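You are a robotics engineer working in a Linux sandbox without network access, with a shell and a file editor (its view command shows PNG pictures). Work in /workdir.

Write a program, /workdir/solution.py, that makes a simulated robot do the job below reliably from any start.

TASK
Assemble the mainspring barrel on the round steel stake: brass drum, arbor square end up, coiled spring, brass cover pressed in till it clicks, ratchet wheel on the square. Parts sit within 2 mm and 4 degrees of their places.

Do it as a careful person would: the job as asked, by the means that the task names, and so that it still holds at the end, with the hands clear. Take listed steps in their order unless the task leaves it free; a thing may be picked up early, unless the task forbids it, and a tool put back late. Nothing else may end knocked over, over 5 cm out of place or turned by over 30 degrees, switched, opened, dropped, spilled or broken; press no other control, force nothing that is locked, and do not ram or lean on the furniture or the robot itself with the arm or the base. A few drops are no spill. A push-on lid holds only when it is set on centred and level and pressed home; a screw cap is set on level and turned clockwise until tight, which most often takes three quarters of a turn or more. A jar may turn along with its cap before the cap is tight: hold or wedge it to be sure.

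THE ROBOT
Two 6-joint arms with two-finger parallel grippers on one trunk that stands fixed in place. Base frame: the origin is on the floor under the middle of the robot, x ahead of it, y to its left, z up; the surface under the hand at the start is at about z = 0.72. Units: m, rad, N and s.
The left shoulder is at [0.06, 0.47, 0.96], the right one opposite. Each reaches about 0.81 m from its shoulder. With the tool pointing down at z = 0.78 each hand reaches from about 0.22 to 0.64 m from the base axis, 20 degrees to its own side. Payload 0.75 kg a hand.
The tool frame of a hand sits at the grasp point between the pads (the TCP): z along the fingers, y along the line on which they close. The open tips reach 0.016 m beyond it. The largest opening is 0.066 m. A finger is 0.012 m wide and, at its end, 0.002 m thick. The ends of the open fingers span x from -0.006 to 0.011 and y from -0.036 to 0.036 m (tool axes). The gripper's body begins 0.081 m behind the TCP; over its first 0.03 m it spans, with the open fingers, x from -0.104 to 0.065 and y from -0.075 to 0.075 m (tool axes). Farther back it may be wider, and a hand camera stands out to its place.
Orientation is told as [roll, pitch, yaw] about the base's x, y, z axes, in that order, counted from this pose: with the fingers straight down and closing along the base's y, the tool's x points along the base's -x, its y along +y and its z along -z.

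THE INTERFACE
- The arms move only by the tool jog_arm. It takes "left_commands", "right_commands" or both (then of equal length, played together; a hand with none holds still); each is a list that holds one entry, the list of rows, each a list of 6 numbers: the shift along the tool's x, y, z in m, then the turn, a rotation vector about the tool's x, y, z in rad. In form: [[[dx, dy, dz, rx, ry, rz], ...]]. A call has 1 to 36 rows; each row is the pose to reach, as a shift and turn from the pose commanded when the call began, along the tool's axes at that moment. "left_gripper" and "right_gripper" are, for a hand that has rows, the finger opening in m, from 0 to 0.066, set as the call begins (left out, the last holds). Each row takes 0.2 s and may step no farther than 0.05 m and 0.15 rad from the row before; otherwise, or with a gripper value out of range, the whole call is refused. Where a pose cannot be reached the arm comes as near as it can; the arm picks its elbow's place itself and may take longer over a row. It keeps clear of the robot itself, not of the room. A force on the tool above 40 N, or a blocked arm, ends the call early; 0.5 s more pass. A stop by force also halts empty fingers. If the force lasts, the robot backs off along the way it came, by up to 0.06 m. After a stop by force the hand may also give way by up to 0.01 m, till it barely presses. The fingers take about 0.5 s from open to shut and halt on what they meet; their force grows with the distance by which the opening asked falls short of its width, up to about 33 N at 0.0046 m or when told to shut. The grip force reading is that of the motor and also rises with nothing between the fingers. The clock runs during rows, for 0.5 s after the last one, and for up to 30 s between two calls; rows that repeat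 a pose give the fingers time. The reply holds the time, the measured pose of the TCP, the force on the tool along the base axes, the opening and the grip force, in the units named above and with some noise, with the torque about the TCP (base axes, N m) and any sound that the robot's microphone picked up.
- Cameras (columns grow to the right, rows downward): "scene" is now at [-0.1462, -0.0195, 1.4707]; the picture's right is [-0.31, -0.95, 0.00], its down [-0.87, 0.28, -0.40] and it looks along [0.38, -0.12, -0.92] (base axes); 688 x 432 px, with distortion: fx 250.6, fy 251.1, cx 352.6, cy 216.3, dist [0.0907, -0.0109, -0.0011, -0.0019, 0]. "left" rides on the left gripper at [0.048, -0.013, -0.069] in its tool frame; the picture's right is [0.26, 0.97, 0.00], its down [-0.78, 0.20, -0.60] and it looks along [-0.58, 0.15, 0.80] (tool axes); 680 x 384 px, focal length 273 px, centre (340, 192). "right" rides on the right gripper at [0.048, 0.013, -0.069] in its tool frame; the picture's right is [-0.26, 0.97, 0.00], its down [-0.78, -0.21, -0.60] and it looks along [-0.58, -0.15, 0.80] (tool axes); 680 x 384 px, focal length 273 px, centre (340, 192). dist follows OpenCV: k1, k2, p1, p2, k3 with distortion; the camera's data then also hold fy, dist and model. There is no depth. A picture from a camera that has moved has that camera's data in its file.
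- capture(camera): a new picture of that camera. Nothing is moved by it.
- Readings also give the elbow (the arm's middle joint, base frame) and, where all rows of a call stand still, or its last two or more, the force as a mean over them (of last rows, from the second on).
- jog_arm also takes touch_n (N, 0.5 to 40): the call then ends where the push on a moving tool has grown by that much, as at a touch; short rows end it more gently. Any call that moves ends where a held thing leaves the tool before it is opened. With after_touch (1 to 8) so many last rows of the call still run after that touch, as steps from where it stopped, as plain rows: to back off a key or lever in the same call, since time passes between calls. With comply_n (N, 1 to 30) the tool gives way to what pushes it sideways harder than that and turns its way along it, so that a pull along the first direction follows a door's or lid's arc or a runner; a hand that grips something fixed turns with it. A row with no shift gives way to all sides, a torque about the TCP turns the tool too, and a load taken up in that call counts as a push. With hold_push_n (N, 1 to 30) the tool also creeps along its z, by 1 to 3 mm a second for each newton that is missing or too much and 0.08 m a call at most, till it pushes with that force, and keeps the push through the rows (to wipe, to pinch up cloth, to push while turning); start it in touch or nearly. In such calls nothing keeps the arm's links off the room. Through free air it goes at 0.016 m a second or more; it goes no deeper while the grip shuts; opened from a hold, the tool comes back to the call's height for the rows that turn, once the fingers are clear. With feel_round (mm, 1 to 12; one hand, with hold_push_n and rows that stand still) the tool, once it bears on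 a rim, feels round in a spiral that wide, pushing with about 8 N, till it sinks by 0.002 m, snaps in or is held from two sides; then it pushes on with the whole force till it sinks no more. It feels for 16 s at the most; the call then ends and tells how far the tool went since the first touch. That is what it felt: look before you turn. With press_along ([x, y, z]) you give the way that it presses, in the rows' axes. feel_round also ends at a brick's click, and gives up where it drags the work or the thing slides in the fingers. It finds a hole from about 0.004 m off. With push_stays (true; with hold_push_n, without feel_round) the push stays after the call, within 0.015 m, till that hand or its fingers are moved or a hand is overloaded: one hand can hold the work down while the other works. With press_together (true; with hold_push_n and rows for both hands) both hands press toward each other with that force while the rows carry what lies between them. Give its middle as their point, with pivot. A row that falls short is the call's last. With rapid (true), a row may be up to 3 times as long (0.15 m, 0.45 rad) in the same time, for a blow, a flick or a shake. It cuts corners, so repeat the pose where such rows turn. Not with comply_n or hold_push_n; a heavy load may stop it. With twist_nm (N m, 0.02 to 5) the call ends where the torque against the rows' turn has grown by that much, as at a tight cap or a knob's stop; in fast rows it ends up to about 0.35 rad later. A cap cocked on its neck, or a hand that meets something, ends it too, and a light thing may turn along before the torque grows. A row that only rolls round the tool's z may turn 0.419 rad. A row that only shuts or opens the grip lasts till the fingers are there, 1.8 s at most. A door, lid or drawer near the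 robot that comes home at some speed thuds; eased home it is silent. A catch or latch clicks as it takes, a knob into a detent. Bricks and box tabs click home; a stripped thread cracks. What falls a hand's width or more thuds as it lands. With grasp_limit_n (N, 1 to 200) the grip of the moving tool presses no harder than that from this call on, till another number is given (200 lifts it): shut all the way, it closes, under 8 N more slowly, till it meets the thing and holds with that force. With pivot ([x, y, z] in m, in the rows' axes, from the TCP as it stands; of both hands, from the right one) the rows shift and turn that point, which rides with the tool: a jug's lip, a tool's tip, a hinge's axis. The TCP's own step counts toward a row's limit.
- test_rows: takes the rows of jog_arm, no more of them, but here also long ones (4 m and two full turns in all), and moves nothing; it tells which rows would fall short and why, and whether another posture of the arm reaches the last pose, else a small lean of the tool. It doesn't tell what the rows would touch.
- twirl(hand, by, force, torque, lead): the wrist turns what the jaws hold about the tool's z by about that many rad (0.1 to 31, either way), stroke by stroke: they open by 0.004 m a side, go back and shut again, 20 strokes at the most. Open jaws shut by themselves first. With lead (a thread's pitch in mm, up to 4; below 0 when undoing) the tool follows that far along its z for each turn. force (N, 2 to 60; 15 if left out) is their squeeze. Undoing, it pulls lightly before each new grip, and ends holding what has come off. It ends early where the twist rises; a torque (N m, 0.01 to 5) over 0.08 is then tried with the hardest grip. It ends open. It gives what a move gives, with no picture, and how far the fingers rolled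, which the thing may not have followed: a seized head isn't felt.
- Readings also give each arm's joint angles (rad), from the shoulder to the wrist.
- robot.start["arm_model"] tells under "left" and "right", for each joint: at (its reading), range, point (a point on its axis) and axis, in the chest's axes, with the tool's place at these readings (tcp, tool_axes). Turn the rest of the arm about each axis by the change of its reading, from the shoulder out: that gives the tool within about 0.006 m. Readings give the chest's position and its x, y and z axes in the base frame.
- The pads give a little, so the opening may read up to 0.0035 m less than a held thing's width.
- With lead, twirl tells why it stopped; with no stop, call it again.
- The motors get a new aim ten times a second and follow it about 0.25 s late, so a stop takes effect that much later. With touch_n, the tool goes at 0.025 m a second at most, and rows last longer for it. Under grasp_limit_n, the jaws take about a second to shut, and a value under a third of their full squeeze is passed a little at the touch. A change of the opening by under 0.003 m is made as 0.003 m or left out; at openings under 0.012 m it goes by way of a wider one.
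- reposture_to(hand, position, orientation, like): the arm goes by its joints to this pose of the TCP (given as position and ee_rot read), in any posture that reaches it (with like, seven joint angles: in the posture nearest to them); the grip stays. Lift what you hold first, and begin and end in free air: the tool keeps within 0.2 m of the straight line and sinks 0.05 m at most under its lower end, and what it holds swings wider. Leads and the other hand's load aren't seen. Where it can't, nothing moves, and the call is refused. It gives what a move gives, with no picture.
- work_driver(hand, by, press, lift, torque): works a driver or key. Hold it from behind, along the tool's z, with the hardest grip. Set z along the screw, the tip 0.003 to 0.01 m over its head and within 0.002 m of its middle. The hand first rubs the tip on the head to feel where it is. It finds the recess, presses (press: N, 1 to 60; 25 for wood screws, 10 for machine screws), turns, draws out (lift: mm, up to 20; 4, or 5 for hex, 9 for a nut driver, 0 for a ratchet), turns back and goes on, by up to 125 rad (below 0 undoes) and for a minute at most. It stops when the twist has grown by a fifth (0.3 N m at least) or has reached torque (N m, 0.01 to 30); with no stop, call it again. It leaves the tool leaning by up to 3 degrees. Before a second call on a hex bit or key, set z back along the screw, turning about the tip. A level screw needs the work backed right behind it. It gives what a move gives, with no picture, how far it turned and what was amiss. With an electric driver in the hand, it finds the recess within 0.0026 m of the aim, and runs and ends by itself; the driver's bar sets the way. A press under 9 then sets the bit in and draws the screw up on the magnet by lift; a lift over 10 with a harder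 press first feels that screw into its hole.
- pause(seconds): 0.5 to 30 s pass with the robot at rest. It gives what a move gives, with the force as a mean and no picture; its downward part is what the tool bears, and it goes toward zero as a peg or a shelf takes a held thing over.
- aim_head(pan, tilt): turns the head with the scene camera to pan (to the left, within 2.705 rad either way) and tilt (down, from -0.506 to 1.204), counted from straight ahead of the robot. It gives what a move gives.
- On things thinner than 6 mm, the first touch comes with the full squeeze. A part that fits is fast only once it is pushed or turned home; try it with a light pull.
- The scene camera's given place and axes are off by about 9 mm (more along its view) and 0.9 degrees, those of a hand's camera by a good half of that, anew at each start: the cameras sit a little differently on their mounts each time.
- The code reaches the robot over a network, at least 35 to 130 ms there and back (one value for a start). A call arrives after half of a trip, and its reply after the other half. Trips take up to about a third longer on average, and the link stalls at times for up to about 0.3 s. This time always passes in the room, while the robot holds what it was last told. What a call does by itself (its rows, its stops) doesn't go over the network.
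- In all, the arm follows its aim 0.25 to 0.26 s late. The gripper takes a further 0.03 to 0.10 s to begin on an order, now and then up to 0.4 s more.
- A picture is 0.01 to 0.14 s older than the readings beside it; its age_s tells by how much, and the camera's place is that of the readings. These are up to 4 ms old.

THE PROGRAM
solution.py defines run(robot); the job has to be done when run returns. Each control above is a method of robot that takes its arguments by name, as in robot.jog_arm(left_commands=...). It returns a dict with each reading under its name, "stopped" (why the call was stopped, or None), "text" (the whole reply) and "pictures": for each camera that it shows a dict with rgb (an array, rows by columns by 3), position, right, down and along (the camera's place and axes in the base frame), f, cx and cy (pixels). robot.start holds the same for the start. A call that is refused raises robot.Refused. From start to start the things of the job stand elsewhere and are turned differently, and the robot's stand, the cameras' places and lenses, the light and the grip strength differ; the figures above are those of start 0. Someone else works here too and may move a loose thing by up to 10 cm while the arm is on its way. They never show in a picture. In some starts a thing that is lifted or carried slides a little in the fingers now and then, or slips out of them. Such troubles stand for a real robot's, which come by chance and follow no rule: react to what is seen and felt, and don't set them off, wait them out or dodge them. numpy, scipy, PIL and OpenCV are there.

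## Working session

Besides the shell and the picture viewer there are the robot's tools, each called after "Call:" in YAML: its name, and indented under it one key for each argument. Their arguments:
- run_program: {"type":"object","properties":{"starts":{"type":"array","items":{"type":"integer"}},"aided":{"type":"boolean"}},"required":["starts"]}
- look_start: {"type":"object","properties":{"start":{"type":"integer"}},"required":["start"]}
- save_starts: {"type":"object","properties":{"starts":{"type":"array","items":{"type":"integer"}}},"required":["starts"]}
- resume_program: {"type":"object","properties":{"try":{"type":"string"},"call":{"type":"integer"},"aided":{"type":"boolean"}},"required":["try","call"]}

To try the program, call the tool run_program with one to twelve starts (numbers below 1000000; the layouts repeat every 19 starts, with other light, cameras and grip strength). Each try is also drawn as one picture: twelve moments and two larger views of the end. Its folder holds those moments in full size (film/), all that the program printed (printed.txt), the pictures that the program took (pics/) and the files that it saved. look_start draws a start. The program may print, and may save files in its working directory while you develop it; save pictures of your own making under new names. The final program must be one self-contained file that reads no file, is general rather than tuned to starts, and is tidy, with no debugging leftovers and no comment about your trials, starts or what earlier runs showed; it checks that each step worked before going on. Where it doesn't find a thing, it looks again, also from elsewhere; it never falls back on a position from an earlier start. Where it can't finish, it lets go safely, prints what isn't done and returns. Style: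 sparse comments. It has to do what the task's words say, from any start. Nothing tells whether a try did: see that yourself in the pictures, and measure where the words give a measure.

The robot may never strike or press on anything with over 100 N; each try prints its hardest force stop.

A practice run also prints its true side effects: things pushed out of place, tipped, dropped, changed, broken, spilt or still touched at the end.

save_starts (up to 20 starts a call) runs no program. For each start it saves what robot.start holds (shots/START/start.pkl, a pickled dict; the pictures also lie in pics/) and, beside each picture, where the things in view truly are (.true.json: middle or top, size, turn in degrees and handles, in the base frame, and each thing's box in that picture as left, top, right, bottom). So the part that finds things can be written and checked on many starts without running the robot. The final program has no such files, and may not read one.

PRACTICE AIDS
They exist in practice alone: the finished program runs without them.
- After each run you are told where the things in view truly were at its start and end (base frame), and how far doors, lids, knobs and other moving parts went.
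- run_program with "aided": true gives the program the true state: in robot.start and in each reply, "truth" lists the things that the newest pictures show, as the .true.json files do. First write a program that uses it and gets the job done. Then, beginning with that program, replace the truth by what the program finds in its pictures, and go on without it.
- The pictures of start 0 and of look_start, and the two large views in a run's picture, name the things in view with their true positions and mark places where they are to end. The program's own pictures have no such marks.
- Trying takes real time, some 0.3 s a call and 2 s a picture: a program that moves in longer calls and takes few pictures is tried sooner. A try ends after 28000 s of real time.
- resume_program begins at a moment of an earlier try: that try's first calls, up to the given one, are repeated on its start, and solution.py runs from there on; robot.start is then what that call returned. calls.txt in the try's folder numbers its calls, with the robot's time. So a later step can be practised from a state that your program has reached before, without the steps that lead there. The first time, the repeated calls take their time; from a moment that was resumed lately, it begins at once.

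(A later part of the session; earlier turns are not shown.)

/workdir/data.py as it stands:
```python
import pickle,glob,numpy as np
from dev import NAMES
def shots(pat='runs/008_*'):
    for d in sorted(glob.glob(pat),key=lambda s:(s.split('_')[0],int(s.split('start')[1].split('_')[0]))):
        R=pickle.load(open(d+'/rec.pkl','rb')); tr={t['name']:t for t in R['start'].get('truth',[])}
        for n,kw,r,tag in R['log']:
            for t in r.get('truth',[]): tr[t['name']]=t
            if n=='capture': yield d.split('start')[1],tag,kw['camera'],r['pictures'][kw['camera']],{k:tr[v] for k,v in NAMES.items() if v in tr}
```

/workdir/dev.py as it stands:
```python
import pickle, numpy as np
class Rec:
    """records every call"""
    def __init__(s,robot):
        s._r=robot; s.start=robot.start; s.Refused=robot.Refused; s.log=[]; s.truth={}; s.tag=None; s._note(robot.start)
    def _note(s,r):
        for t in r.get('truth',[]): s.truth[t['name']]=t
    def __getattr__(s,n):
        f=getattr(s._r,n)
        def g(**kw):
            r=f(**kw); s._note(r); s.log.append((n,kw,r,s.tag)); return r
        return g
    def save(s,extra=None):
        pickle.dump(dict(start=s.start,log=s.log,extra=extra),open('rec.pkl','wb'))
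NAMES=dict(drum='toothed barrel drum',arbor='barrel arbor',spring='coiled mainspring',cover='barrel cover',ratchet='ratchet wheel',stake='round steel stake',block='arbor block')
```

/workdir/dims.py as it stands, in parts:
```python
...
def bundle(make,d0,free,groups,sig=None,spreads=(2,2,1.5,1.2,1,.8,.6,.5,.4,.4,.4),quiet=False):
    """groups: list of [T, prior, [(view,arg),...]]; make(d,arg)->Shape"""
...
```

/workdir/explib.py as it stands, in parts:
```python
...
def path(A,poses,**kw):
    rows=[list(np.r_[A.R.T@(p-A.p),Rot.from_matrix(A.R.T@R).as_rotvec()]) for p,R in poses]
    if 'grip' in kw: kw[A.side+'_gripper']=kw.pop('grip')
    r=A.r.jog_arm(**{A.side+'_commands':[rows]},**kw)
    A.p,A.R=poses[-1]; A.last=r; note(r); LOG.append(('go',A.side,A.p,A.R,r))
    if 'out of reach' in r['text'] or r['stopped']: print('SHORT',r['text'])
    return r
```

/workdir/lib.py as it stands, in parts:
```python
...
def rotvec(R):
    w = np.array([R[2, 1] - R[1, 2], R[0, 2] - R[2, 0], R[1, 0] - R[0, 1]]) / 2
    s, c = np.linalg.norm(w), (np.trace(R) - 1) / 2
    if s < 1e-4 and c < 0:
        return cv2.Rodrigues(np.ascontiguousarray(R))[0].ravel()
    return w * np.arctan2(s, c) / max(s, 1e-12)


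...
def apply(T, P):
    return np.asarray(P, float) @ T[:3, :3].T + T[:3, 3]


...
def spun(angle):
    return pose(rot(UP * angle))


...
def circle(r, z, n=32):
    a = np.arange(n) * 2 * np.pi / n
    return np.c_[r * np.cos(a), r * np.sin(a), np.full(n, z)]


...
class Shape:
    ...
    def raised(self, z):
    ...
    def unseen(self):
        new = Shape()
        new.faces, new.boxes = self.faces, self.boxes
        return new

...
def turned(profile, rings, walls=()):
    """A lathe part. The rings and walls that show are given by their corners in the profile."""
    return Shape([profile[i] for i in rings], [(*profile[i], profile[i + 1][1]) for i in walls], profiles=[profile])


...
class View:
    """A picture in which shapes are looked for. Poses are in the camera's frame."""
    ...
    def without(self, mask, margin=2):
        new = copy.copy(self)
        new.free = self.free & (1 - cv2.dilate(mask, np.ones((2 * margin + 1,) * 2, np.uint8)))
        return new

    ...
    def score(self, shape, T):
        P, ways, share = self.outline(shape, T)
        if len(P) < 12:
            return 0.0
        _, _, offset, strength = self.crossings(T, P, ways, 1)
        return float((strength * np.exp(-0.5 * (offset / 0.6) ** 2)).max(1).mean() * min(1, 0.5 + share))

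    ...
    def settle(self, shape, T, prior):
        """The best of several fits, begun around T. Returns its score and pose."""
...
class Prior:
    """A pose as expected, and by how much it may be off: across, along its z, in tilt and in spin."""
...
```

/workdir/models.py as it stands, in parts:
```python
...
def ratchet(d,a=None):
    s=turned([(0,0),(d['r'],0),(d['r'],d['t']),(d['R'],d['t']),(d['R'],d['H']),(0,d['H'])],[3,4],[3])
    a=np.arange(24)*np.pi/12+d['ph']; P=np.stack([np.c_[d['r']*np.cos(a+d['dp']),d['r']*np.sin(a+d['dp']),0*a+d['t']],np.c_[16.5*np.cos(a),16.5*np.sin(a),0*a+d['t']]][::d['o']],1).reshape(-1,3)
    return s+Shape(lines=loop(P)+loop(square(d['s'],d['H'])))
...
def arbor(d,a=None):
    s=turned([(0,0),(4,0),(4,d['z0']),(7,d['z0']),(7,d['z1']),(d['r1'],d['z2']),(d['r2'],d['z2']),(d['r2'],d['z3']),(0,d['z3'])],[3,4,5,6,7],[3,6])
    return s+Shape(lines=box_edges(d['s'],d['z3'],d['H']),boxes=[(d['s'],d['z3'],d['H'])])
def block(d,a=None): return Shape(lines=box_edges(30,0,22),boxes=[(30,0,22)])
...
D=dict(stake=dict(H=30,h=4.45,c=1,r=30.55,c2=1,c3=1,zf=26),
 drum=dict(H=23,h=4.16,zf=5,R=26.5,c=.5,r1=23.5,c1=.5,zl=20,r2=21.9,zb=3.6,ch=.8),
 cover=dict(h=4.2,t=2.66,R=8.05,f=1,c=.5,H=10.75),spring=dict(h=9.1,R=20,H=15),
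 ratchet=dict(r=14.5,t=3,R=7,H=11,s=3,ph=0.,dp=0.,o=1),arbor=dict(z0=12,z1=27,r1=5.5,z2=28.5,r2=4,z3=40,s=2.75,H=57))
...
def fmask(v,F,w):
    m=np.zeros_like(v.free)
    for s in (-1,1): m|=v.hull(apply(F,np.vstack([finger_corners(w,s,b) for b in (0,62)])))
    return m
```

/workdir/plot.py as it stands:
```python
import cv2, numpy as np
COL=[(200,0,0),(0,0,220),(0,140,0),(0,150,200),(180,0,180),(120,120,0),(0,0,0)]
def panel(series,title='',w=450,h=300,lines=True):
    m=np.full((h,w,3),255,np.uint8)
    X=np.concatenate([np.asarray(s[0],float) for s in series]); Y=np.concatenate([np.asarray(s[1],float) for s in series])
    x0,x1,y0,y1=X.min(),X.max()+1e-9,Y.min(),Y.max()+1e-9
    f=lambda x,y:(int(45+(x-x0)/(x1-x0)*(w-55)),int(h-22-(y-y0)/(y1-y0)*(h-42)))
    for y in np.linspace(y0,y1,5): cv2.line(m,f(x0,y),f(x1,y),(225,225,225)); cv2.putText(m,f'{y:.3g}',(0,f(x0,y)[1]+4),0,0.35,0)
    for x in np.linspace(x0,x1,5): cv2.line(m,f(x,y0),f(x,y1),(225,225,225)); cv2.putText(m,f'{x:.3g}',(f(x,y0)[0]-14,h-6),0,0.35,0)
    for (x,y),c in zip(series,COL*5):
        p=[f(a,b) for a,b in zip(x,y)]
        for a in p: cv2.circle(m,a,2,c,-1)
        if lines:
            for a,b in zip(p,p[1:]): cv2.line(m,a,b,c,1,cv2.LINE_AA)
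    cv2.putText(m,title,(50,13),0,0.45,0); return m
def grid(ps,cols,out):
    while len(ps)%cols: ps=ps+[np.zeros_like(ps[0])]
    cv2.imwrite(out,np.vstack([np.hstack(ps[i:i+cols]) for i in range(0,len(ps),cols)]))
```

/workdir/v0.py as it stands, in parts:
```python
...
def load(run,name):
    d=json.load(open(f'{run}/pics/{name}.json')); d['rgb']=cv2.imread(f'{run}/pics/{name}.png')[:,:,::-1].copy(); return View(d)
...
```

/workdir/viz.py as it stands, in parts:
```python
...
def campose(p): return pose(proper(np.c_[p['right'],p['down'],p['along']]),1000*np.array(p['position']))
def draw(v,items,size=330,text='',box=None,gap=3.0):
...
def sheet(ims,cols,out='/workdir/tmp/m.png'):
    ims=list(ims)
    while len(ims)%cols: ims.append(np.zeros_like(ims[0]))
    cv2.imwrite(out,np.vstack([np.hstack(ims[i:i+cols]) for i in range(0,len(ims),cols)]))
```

View /workdir/tmp/m.png

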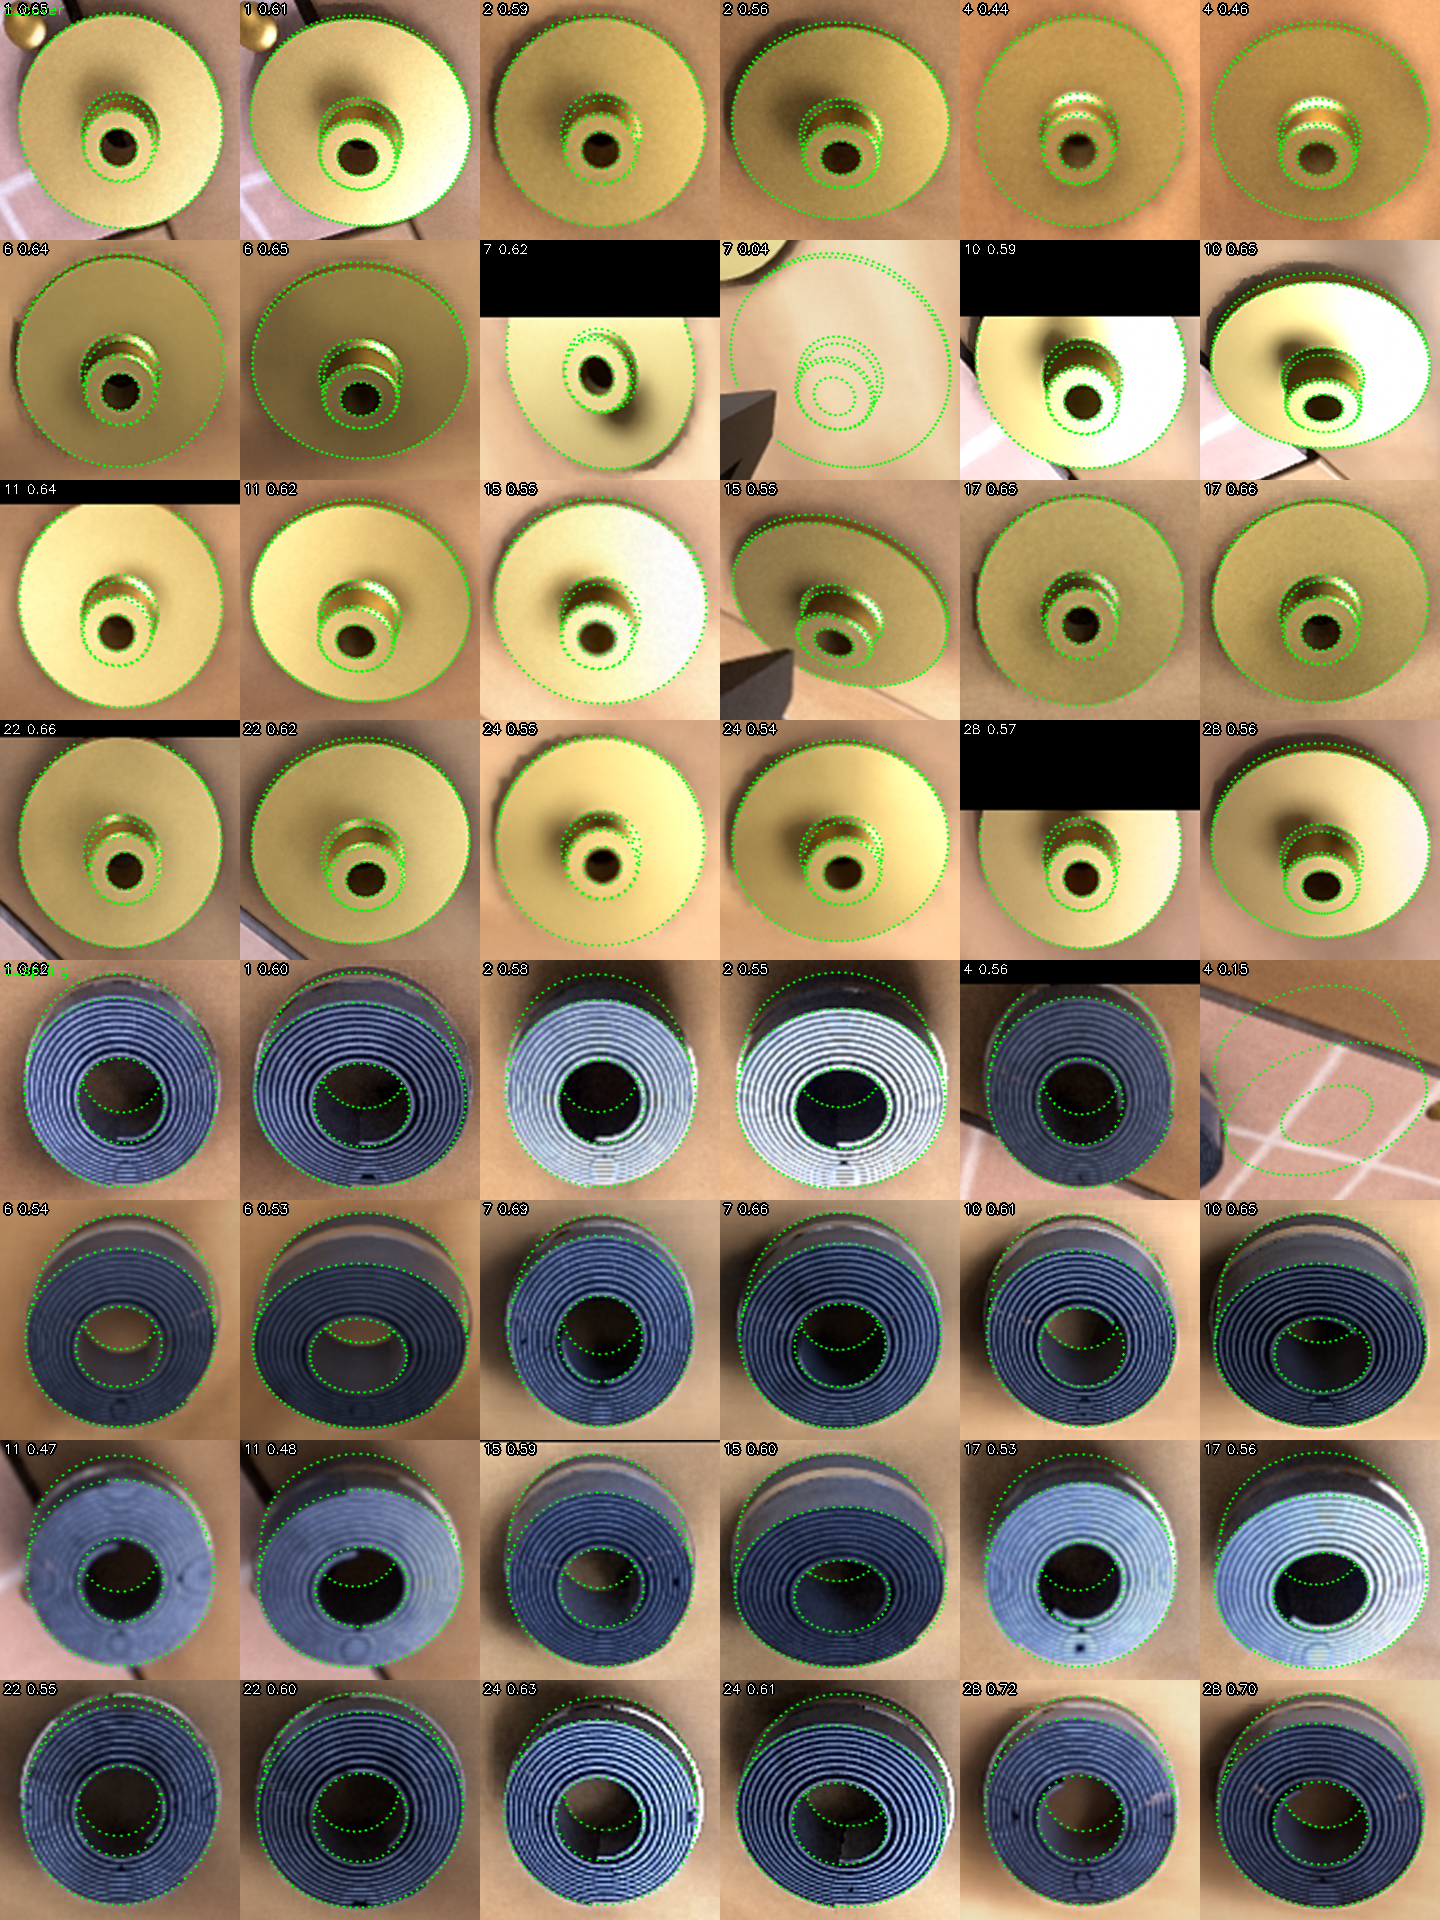

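```bash
cd /workdir; cat > tmp/bund.py <<'E'
import sys,pickle,time; sys.path.insert(0,'/workdir')
from dims import *
from models import *
from data import shots
np.set_printoptions(precision=2,suppress=True,linewidth=160)
cal=pickle.load(open('tmp/cal.pkl','rb'))
P={(st,tag):(p,tr) for st,tag,cam,p,tr in shots() if isinstance(tag,tuple)}
def groups(n,thr):
    G=[]
    for st,tag,cam,T,sc in pickle.load(open(f'tmp/c_{n}.pkl','rb')):
        if sc<thr: continue
        v=View(P[st,tag][0]); v=v.without(fmask(v,cal[st,cam],66)); G.append([T,Prior(T,10,10,.05,.1 if n in('arbor','ratchet') else 1e-4,10),[(v,(st,tag))]])
    return G
if __name__=='__main__':
  for n,mk,free in (('stake',stake,['h','c','r','c2','c3','zf','H']),('drum',drum,['H','h','zf','c','r1','c1','zl','r2','zb','ch']),('cover',cover,['h','t','R','f','c','H']),('spring',spring,['h','H']),('arbor',both,['z1','r1','z2','r2','z3','s','H'])):
    G=groups(n,.4); d=bundle(mk,D[n],free,G,spreads=(1.2,1,.8,.7,.6,.5,.5,.4,.4,.4,.4))
    print(n,np.round([g[2][0][0].score(mk(d),g[0]) for g in G],2))
    if n=='arbor': ims=[draw(g[2][0][0],[(arbor(d).raised(10)+block(0).unseen(),g[0])],300) for g in G[0:10:2]]
  G=groups('ratchet',.2); k=0
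  for g in G[1:11:2]:
    v,(st,tag)=g[2][0]; tr=P[st,tag][1]['ratchet']; yaw=np.radians([x for k,x in tr.items() if 'turn' in k or 'yaw' in k][0])
    T=g[0]@spun(yaw); H=v.K@np.c_[T[:3,:2],apply(T,[0,0,3])]@np.array([[.125,0,-18.75],[0,-.125,18.75],[0,0,1]])
    m=cv2.warpPerspective(v.rgb[:,:,::-1].astype(np.uint8),H,(300,300),flags=cv2.INTER_CUBIC|cv2.WARP_INVERSE_MAP)
    for r in (14,16.5): cv2.circle(m,(150,150),int(r*8),(0,255,0))
    cv2.line(m,(150,150),(300,150),(0,255,0)); ims.append(m)
  sheet(ims,5)
E
python3 tmp/bund.py
```

```text
{'H': 29.253, 'h': 4.364, 'c': 1.011, 'r': 30.447, 'c2': 1.156, 'c3': 1.009, 'zf': 25.416} rms 0.262 n 19779
stake [0.71 0.78 0.71 0.7  0.59 0.59 0.66 0.59 0.71 0.77 0.69 0.66 0.72 0.76 0.63 0.63 0.66 0.72 0.72 0.77 0.76 0.61 0.67]
{'H': 23.807, 'h': 4.828, 'zf': 5.408, 'R': 26.5, 'c': 0.019, 'r1': 24.054, 'c1': 0.092, 'zl': 20.692, 'r2': 22.118, 'zb': 4.448, 'ch': -0.014} rms 0.308 n 19130
drum [0.71 0.67 0.69 0.67 0.55 0.45 0.62 0.63 0.54 0.55 0.58 0.55 0.51 0.46 0.54 0.54 0.62 0.59 0.58 0.52 0.61 0.56 0.55 0.53]
{'h': 4.054, 't': 2.477, 'R': 7.918, 'f': 1.102, 'c': 0.091, 'H': 10.501} rms 0.258 n 7042
cover [0.68 0.64 0.63 0.58 0.45 0.44 0.63 0.6  0.66 0.65 0.68 0.66 0.63 0.59 0.56 0.67 0.67 0.67 0.62 0.59 0.58 0.63 0.61]
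{'h': 9.233, 'R': 20.0, 'H': 14.97} rms 0.333 n 4735
spring [0.63 0.63 0.56 0.55 0.57 0.6  0.54 0.67 0.65 0.65 0.63 0.45 0.46 0.6  0.59 0.52 0.54 0.57 0.59 0.66 0.62 0.71 0.71]
{'z0': 12.0, 'z1': 26.49, 'r1': 5.524, 'z2': 28.513, 'r2': 4.037, 'z3': 39.293, 's': 2.627, 'H': 56.852} rms 0.217 n 6949
arbor [0.68 0.68 0.69 0.5  0.56 0.69 0.72 0.67 0.68 0.62 0.59 0.69 0.66 0.64 0.62 0.6  0.63 0.7  0.68 0.73]
```

View /workdir/tmp/m.png

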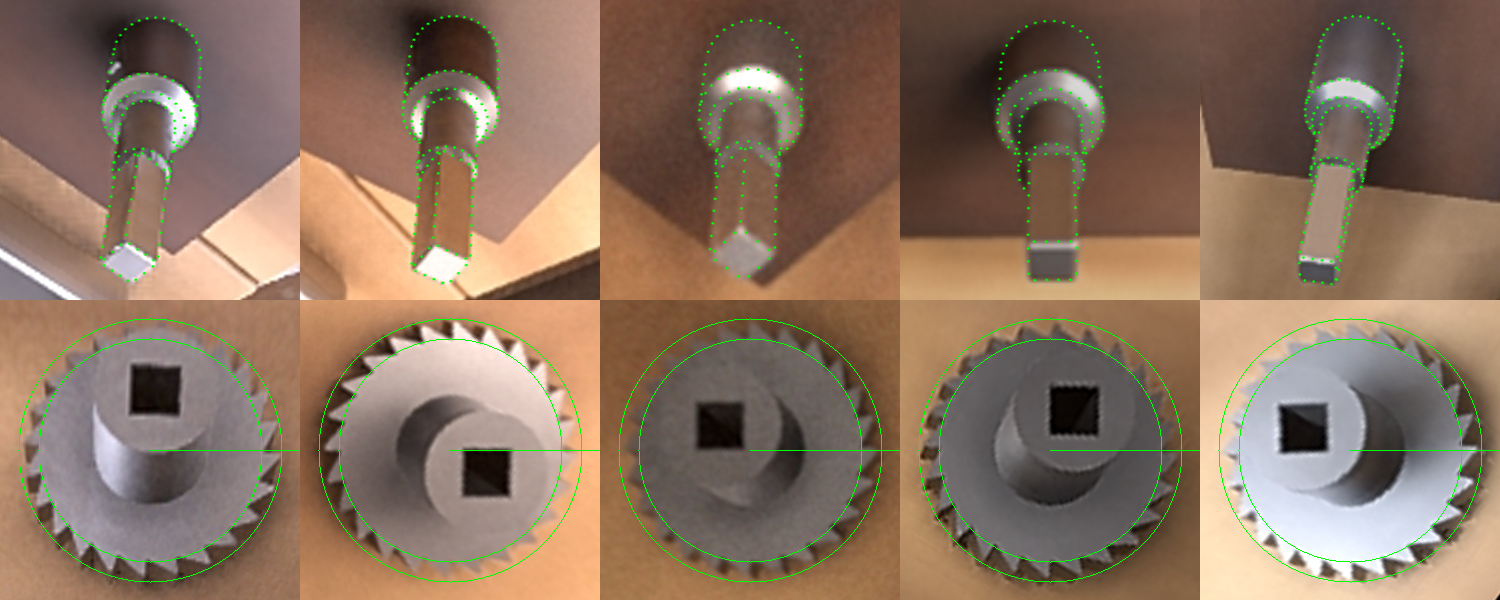

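```bash
cd /workdir; cat >> models.py <<'E'
def drum(d,a=None): return turned([(d['h'],0),(29,0),(29,d['zf']),(d['R'],d['zf']),(d['R'],d['H']),(d['r1'],d['H']),(d['r1'],d['zl']),(d['r2'],d['zl']),(d['r2'],d['zb']),(d['h']+d['ch'],d['zb']),(d['h'],d['zb']-d['ch'])],[0,3,4,5,6,7,8,9,10],[3])
def cover(d,a=None): return turned([(d['h'],0),(23.5,0),(23.5,d['t']),(d['R']+d['f'],d['t']),(d['R'],d['t']+d['f']),(d['R'],d['H']),(d['h'],d['H'])],[1,2,3,4,5,6],[4])
D['drum']=dict(H=23.3,h=4.2,zf=5.2,R=26,r1=23.6,zl=20.3,r2=21.7,zb=4.3,ch=.7)
D['cover']=dict(h=4.1,t=2.5,R=7.9,f=1.1,H=10.5)
D['stake']=dict(H=29.5,h=4.4,c=1,r=30.45,c2=1.1,c3=1,zf=25.6)
D['ratchet']=dict(r=14,t=3,R=7,H=11,s=2.85,ph=0.22,dp=-0.22,o=1)
D['arbor']=dict(z0=12,z1=26.5,r1=5.5,z2=28.5,r2=4,z3=39.3,s=2.63,H=56.9)
E
python3 tmp/close.py stake drum cover -q; cat > tmp/bund2.py <<'E'
import sys; sys.path.insert(0,'/workdir/tmp')
from bund import *
def scale(G,h):
    by={}
    for g in G: st,tag=g[2][0][1]; by.setdefault(st,[]).append((g[0],campose(P[st,tag][0]),np.array(P[st,tag][1][tag[0]]['centre'])))
    r=[]
    for st,l in by.items():
        if len(l)==2 and np.abs(l[0][2]-l[1][2]).max()<.002:
            (A,CA,_),(B,CB,_)=l; a=apply(A,UP*h); b=apply(B,UP*h); S=inv(CA)@CB
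            m=a-S[:3,:3]@b; r.append(m@S[:3,3]/(S[:3,3]@S[:3,3]))
    print('   model/true',np.round(r,3),np.median(r).round(4))
for n,mk,free,h in (('stake',stake,['h','c','r','c2','c3','zf','H'],28),('drum',drum,['H','h','zf','r1','zl','r2','zb','ch'],20),('cover',cover,['h','t','R','f','H'],5),('spring',spring,['h','H'],15),('arbor',both,[],25)):
    G=groups(n,.4); print(n); d=bundle(mk,D[n],free,G,spreads=(1,.8,.7,.6,.5,.5,.4,.4,.4,.4)); scale(G,h)
G=groups('ratchet',.2); sh=ratchet(D['ratchet'])
for g in G:
    v,(st,tag)=g[2][0]; tr=P[st,tag][1]['ratchet']; yaw=np.radians([x for k,x in tr.items() if 'turn' in k or 'yaw' in k][0])
    T=g[0]@spun(yaw); g[1]=Prior(T,10,10,.05,.2,5); g[0]=max((v.settle(sh,T@spun(a),g[1]) for a in (-.08,0,.08)),key=lambda r:r[0])[1]
d=bundle(ratchet,D['ratchet'],['r','t','R','H','s','ph','dp'],G,dict(ph=.05,dp=.05),spreads=(1.2,1,.8,.7,.6,.5,.5,.4,.4,.4,.4)); scale(G,5)
print(np.round([g[2][0][0].score(ratchet(d),g[0]) for g in G],2)); print(np.degrees([rotvec((inv(g[1].T)@g[0])[:3,:3])[2] for g in G]).round(1))
sheet([draw(g[2][0][0],[(ratchet(d),g[0])],300,gap=1.5) for g in G[1:11:2]],5)
E
python3 tmp/bund2.py
```

```text
drum [0.67 0.63 0.64 0.61 0.52 0.41 0.58 0.58 0.49 0.5  0.55 0.51 0.48 0.44 0.53 0.53 0.57 0.55 0.55 0.5  0.56 0.53 0.51 0.48]
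stake [0.72 0.79 0.71 0.7  0.59 0.58 0.65 0.58 0.71 0.77 0.69 0.65 0.73 0.76 0.62 0.61 0.67 0.72 0.73 0.29 0.77 0.76 0.61 0.67]
cover [0.72 0.68 0.67 0.62 0.44 0.45 0.66 0.64 0.68 0.04 0.7  0.72 0.71 0.69 0.63 0.61 0.69 0.71 0.71 0.66 0.61 0.62 0.67 0.65]
stake
{'H': 29.239, 'h': 4.364, 'c': 1.011, 'r': 30.446, 'c2': 1.157, 'c3': 1.007, 'zf': 25.405} rms 0.263 n 19797
   model/true [1.01 1.   0.99 0.98 1.01 1.   1.01 0.99 1.   1.   1.  ] 0.9983
drum
{'H': 23.481, 'h': 4.742, 'zf': 5.238, 'R': 26.0, 'r1': 23.728, 'zl': 20.339, 'r2': 21.736, 'zb': 4.402, 'ch': -0.018} rms 0.316 n 13320
   model/true [0.99 1.   0.99 0.96 0.99 1.01 0.96 0.99 0.98 1.01 0.98] 0.9866
cover
{'h': 4.055, 't': 2.507, 'R': 7.981, 'f': 1.058, 'H': 10.627} rms 0.24 n 6451
   model/true [1.01 1.01 1.01 1.02 1.01 1.   1.01 1.01 1.01 1.01] 1.0106
spring
{'h': 9.178, 'R': 20.0, 'H': 14.901} rms 0.329 n 4702
   model/true [0.93 0.98 1.01 0.99 0.99 0.99 0.99 0.97 0.99 0.95 0.98] 0.9863
arbor
{'z0': 12.0, 'z1': 26.5, 'r1': 5.5, 'z2': 28.5, 'r2': 4.0, 'z3': 39.3, 's': 2.63, 'H': 56.9} rms 0.219 n 6943
   model/true [1.   0.99 0.99 0.99 1.   0.99 0.99 0.99] 0.9935
{'r': 13.536, 't': 3.49, 'R': 6.96, 'H': 10.955, 's': 2.704, 'ph': 0.268, 'dp': -0.276, 'o': 1.0} rms 0.168 n 4204
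   model/true [0.95 0.93 0.94 0.94 0.93 0.94 0.91 0.94 0.93 0.93 0.92 0.95] 0.9344
[0.56 0.47 0.45 0.5  0.4  0.38 0.47 0.45 0.46 0.46 0.43 0.41 0.4  0.49 0.31 0.3  0.39 0.41 0.52 0.52 0.43 0.37 0.32 0.36]
[-2.2 -2.4 -0.4 -0.3  0.6  0.7 -1.1 -1.1  2.   1.9 -2.5 -2.6 -5.2 -5.4  3.5  3.7  1.1  1.2  4.   4.4 -5.5 -6.1 -2.  -1.3]
```

View /workdir/tmp/m.png

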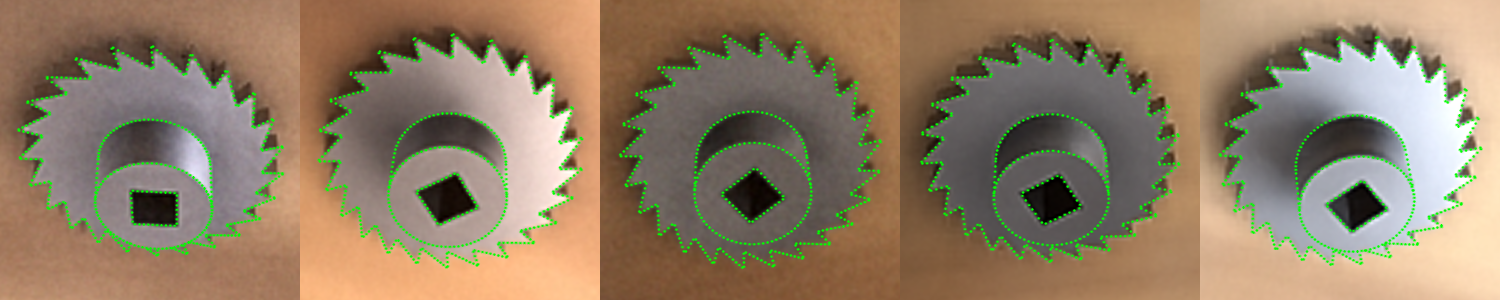

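```bash
cd /workdir; cat runs/006_start0/solution.py | head -60; echo ----; cat runs/007_start0/solution.py | head -60; ls runs/005_start0 runs/006_start0 runs/007_start0 tmp | tr '\n' ' '
```

```text
import sys; sys.path.insert(0,'/workdir')
from explib import *
def run(robot):
    L=Arm(robot,'left'); Rr=Arm(robot,'right')
    Rr.go([0.35,-0.35,1.0],R0)
    K=Kin(robot.start,'left')
    c=np.array(TR['round steel stake']['centre']); d=c[:2]-[0.06,0.47]; yaw=np.arctan2(d[1],d[0]); out=[]
    u=np.r_[d/np.linalg.norm(d),0]; v=np.cross([0,0,1],u)
    for lean in (0.0,0.2,0.45):
        R=rpy([0,-lean,yaw]); p=np.array([c[0],c[1],0.80])
        L.go(p+[0,0,0.03],R); L.go(p,R); L.cap()
        def rec(tag):
            out.append((lean,tag,L.p.copy(),L.pm,K.ik(L.p,L.R,qm(L)),qm(L),L.last['left_contact_force'],L.last['time_s']))
        for i in range(6):
            L.last=robot.pause(seconds=0.5); rec('pause')
        for i in range(6):
            path(L,[(p,R)]); rec('same')
        for i in range(3):
            path(L,[(p,R)]*6); rec('same6')
        L.cap()
        for ax,tag in ((u,'rad'),(v,'tan'),(np.array([0,0,1.]),'z')):
            for k in [1,2,3,4,5,6,5,4,3,2,1,0,-1,-2,-3,-4,-2,0]:
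                path(L,[(p+ax*k*(0.001 if tag!='z' else 0.003),R)]); rec(tag)
                if k in (6,-4): L.cap()
    pickle.dump((robot.start,out,u,v),open('out.pkl','wb'))
    save()
----
import sys; sys.path.insert(0,'/workdir')
from explib import *
def extra(r): return [l for l in r['text'].split('\n') if not l.startswith(('time_s','left_','right_','chest','head','left joints','right joints'))]
def run(robot):
    L=Arm(robot,'left'); Rr=Arm(robot,'right')
    Rr.go([0.35,-0.35,1.0],R0)
    K=Kin(robot.start,'left')
    c=np.array(TR['round steel stake']['centre']); d=c[:2]-[0.06,0.47]; yaw=np.arctan2(d[1],d[0]); out=[]
    u=np.r_[d/np.linalg.norm(d),0]; v=np.cross([0,0,1],u)
    lean=0.3
    R=rpy([0,-lean,yaw]); p=np.array([c[0],c[1],0.80])
    r=robot.reposture_to(hand='left',position=list(p+[0,0,0.05]),orientation=[0,-lean,yaw]); print(r['time_s'],r['left_position'],r['left_ee_rot'],extra(r))
    L.p=p+[0,0,0.05]; L.R=R; L.last=r
    r=robot.test_rows(left_commands=[[[0,0,0.01,0,0,0],[-0.4,0,0,0,0,0]]]); print(r)
    r=robot.test_rows(left_commands=[[[0,0,0.01,0,0,0],[0.01,0,0,0,0,0]]]); print(r)
    L.go(p,R); L.cap()
    def rec(tag):
        out.append((tag,L.p.copy(),L.pm,K.ik(L.p,L.R,qm(L)),K.ik(L.pm,L.Rm,qm(L)),L.last['left_contact_force'],L.last['left_wrist_torque'],L.last['time_s']))
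    q0=K.ik(p,R,qm(L)); q0[1]=qm(L)[1]-0.012;q0[2]=qm(L)[2]
    for j,st in ((0,0.0006),(3,0.0015),(4,0.0015),(2,0.002)):
        for k in list(range(0,15))+list(range(15,-8,-1))+[-4,0]:
            q=q0.copy(); q[j]+=k*st
            path(L,[K.fk(q)[:2]]); rec(j)
    # touch on the table
    L.go([0.36,0.07,0.80],R); L.go([0.36,0.07,0.765],R,grip=0.02)
    r=robot.jog_arm(left_commands=[[list(np.r_[R.T@[0,0,-0.004*(i+1)],0,0,0]) for i in range(14)]],touch_n=4); print(r['time_s'],r['left_position'],r['left_ee_rot'],r['left_contact_force'],r['stopped'],extra(r))
    r=robot.pause(seconds=1); print(r['time_s'],r['left_position'],r['left_ee_rot'],r['left_mean force'])
    robot.capture(camera='left')
    r=robot.jog_arm(left_commands=[[list(np.r_[R.T@[0,0,0.02*(i+1)],0,0,0]) for i in range(3)]]); print(r['time_s'],r['left_position'],r['left_ee_rot'],r['left_contact_force'],r['stopped'],extra(r))
    pickle.dump((robot.start,out,u,v),open('out.pkl','wb'))
    save()
runs/005_start0: calls.txt film film.png log.pkl out.pkl pics printed.txt solution.py  runs/006_start0: calls.txt film film.png log.pkl out.pkl pics printed.txt solution.py  runs/007_start0: calls.txt film film.png log.pkl out.pkl pics printed.txt solution.py  tmp: a.png a.py b.png bund.py bund2.py c_arbor.pkl c_arbor.png c_cover.pkl c_cover.png c_drum.pkl c_drum.png c_ratchet.pkl c_ratchet.png c_spring.pkl c_spring.png c_stake.pkl c_stake.png cal.pkl cal.py close.py cover.png drum.png drumps.pkl fing.pkl fing.py fing2.py h.png m.png m0.png m12.png m18.png m6.png p.png spring.png stake.png 
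```

```bash
cd /workdir; python3 - <<'E'
import pickle,numpy as np
from plot import *
s,out,u,v=pickle.load(open('runs/007_start0/out.pkl','rb'))
ps=[]
for j in (0,3,4,2):
    o=[x for x in out if x[0]==j]; a=np.array([x[3][j] for x in o]); m=np.array([x[4][j] for x in o]); ps.append(panel([(1000*(a-a[0]),1000*(m-a[0]))],f'j{j} meas vs aim mrad',380,300))
o=out; t=np.array([x[-1] for x in o]); ps.append(panel([(t,[1000*(x[4][1]-x[3][1]) for x in o])],'j1 lag vs t',380,300))
s,out,u,v=pickle.load(open('runs/006_start0/out.pkl','rb'))
o=[x for x in out if x[0]==0.45 and x[1]=='z']; a=np.array([x[4][1] for x in o]); m=np.array([x[5][1] for x in o]); ps.append(panel([(1000*(a-a[0]),1000*(m-a[0]))],'j1',380,300))
grid(ps,3,'tmp/p.png')
E
cat runs/007_start0/printed.txt | cut -c1-420
```

```text
go [ 0.35 -0.35  1.  ] -> [0.352, -0.3478, 0.9967] [0.002, 0.014, 0.0] [6.0, 2.5, 0.6] 0.066 None 2.6
4.0 [0.4172, 0.0066, 0.8412] [0.002, -0.269, -0.914] []
{'stopped': None, 'text': 'left hand would fall short: row 2 (row 2: joint 2 at its end (1 is at the shoulder); short by 0.332 m and 0.0 rad; no clear posture reaches the last pose from here)', 'left hand would fall short': 'row 2 (row 2: joint 2 at its end (1 is at the shoulder); short by 0.332 m and 0.0 rad; no clear posture reaches the last pose from here)', 'truth': [{'name': 'toothed barrel drum', 'centre': [0.3
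{'stopped': None, 'text': 'every row is in reach', 'every row is in reach': '', 'truth': [{'name': 'toothed barrel drum', 'centre': [0.315, 0.176, 0.731], 'size': [0.06, 0.06, 0.023], 'yaw': 76.0, 'tilt': 0, 'foot_top_z': [0.72, 0.743]}, {'name': 'barrel arbor', 'centre': [0.405, 0.2, 0.758], 'size': [0.014, 0.014, 0.057], 'yaw': -85.0, 'tilt': 0, 'foot_top_z': [0.73, 0.787]}, {'name': 'coiled mainspring', 'centre': 
go [0.42 0.   0.8 ] -> [0.4204, 0.002, 0.796] [0.002, -0.283, -0.918] [-0.7, -0.5, 2.1] 0.066 None 5.4
go [0.36 0.07 0.8 ] -> [0.3559, 0.0768, 0.7783] [-0.002, -0.255, -0.913] [5.1, -5.7, -3.5] 0.066 None 128.8
go [0.36  0.07  0.765] -> [0.3592, 0.0707, 0.7628] [-0.003, -0.291, -0.913] [1.1, -1.3, 2.3] 0.0197 None 130.1
132.4 [0.3583, 0.0718, 0.7363] [-0.007, -0.292, -0.911] [-0.8, 2.5, 3.8] stopped in row 9 (left hand): the force on the tool changed by as much as was asked; the commanded pose now lies on the row's line, as far along as the tool got ["stopped in row 9 (left hand): the force on the tool changed by as much as was asked; the commanded pose now lies on the row's line, as far along as the tool got"]
134.0 [0.3582, 0.0718, 0.7364] [-0.007, -0.292, -0.911] [-0.63, 0.96, 1.35]
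135.2 [0.3554, 0.0752, 0.7818] [-0.007, -0.267, -0.913] [1.6, -0.9, -4.4] None []
```

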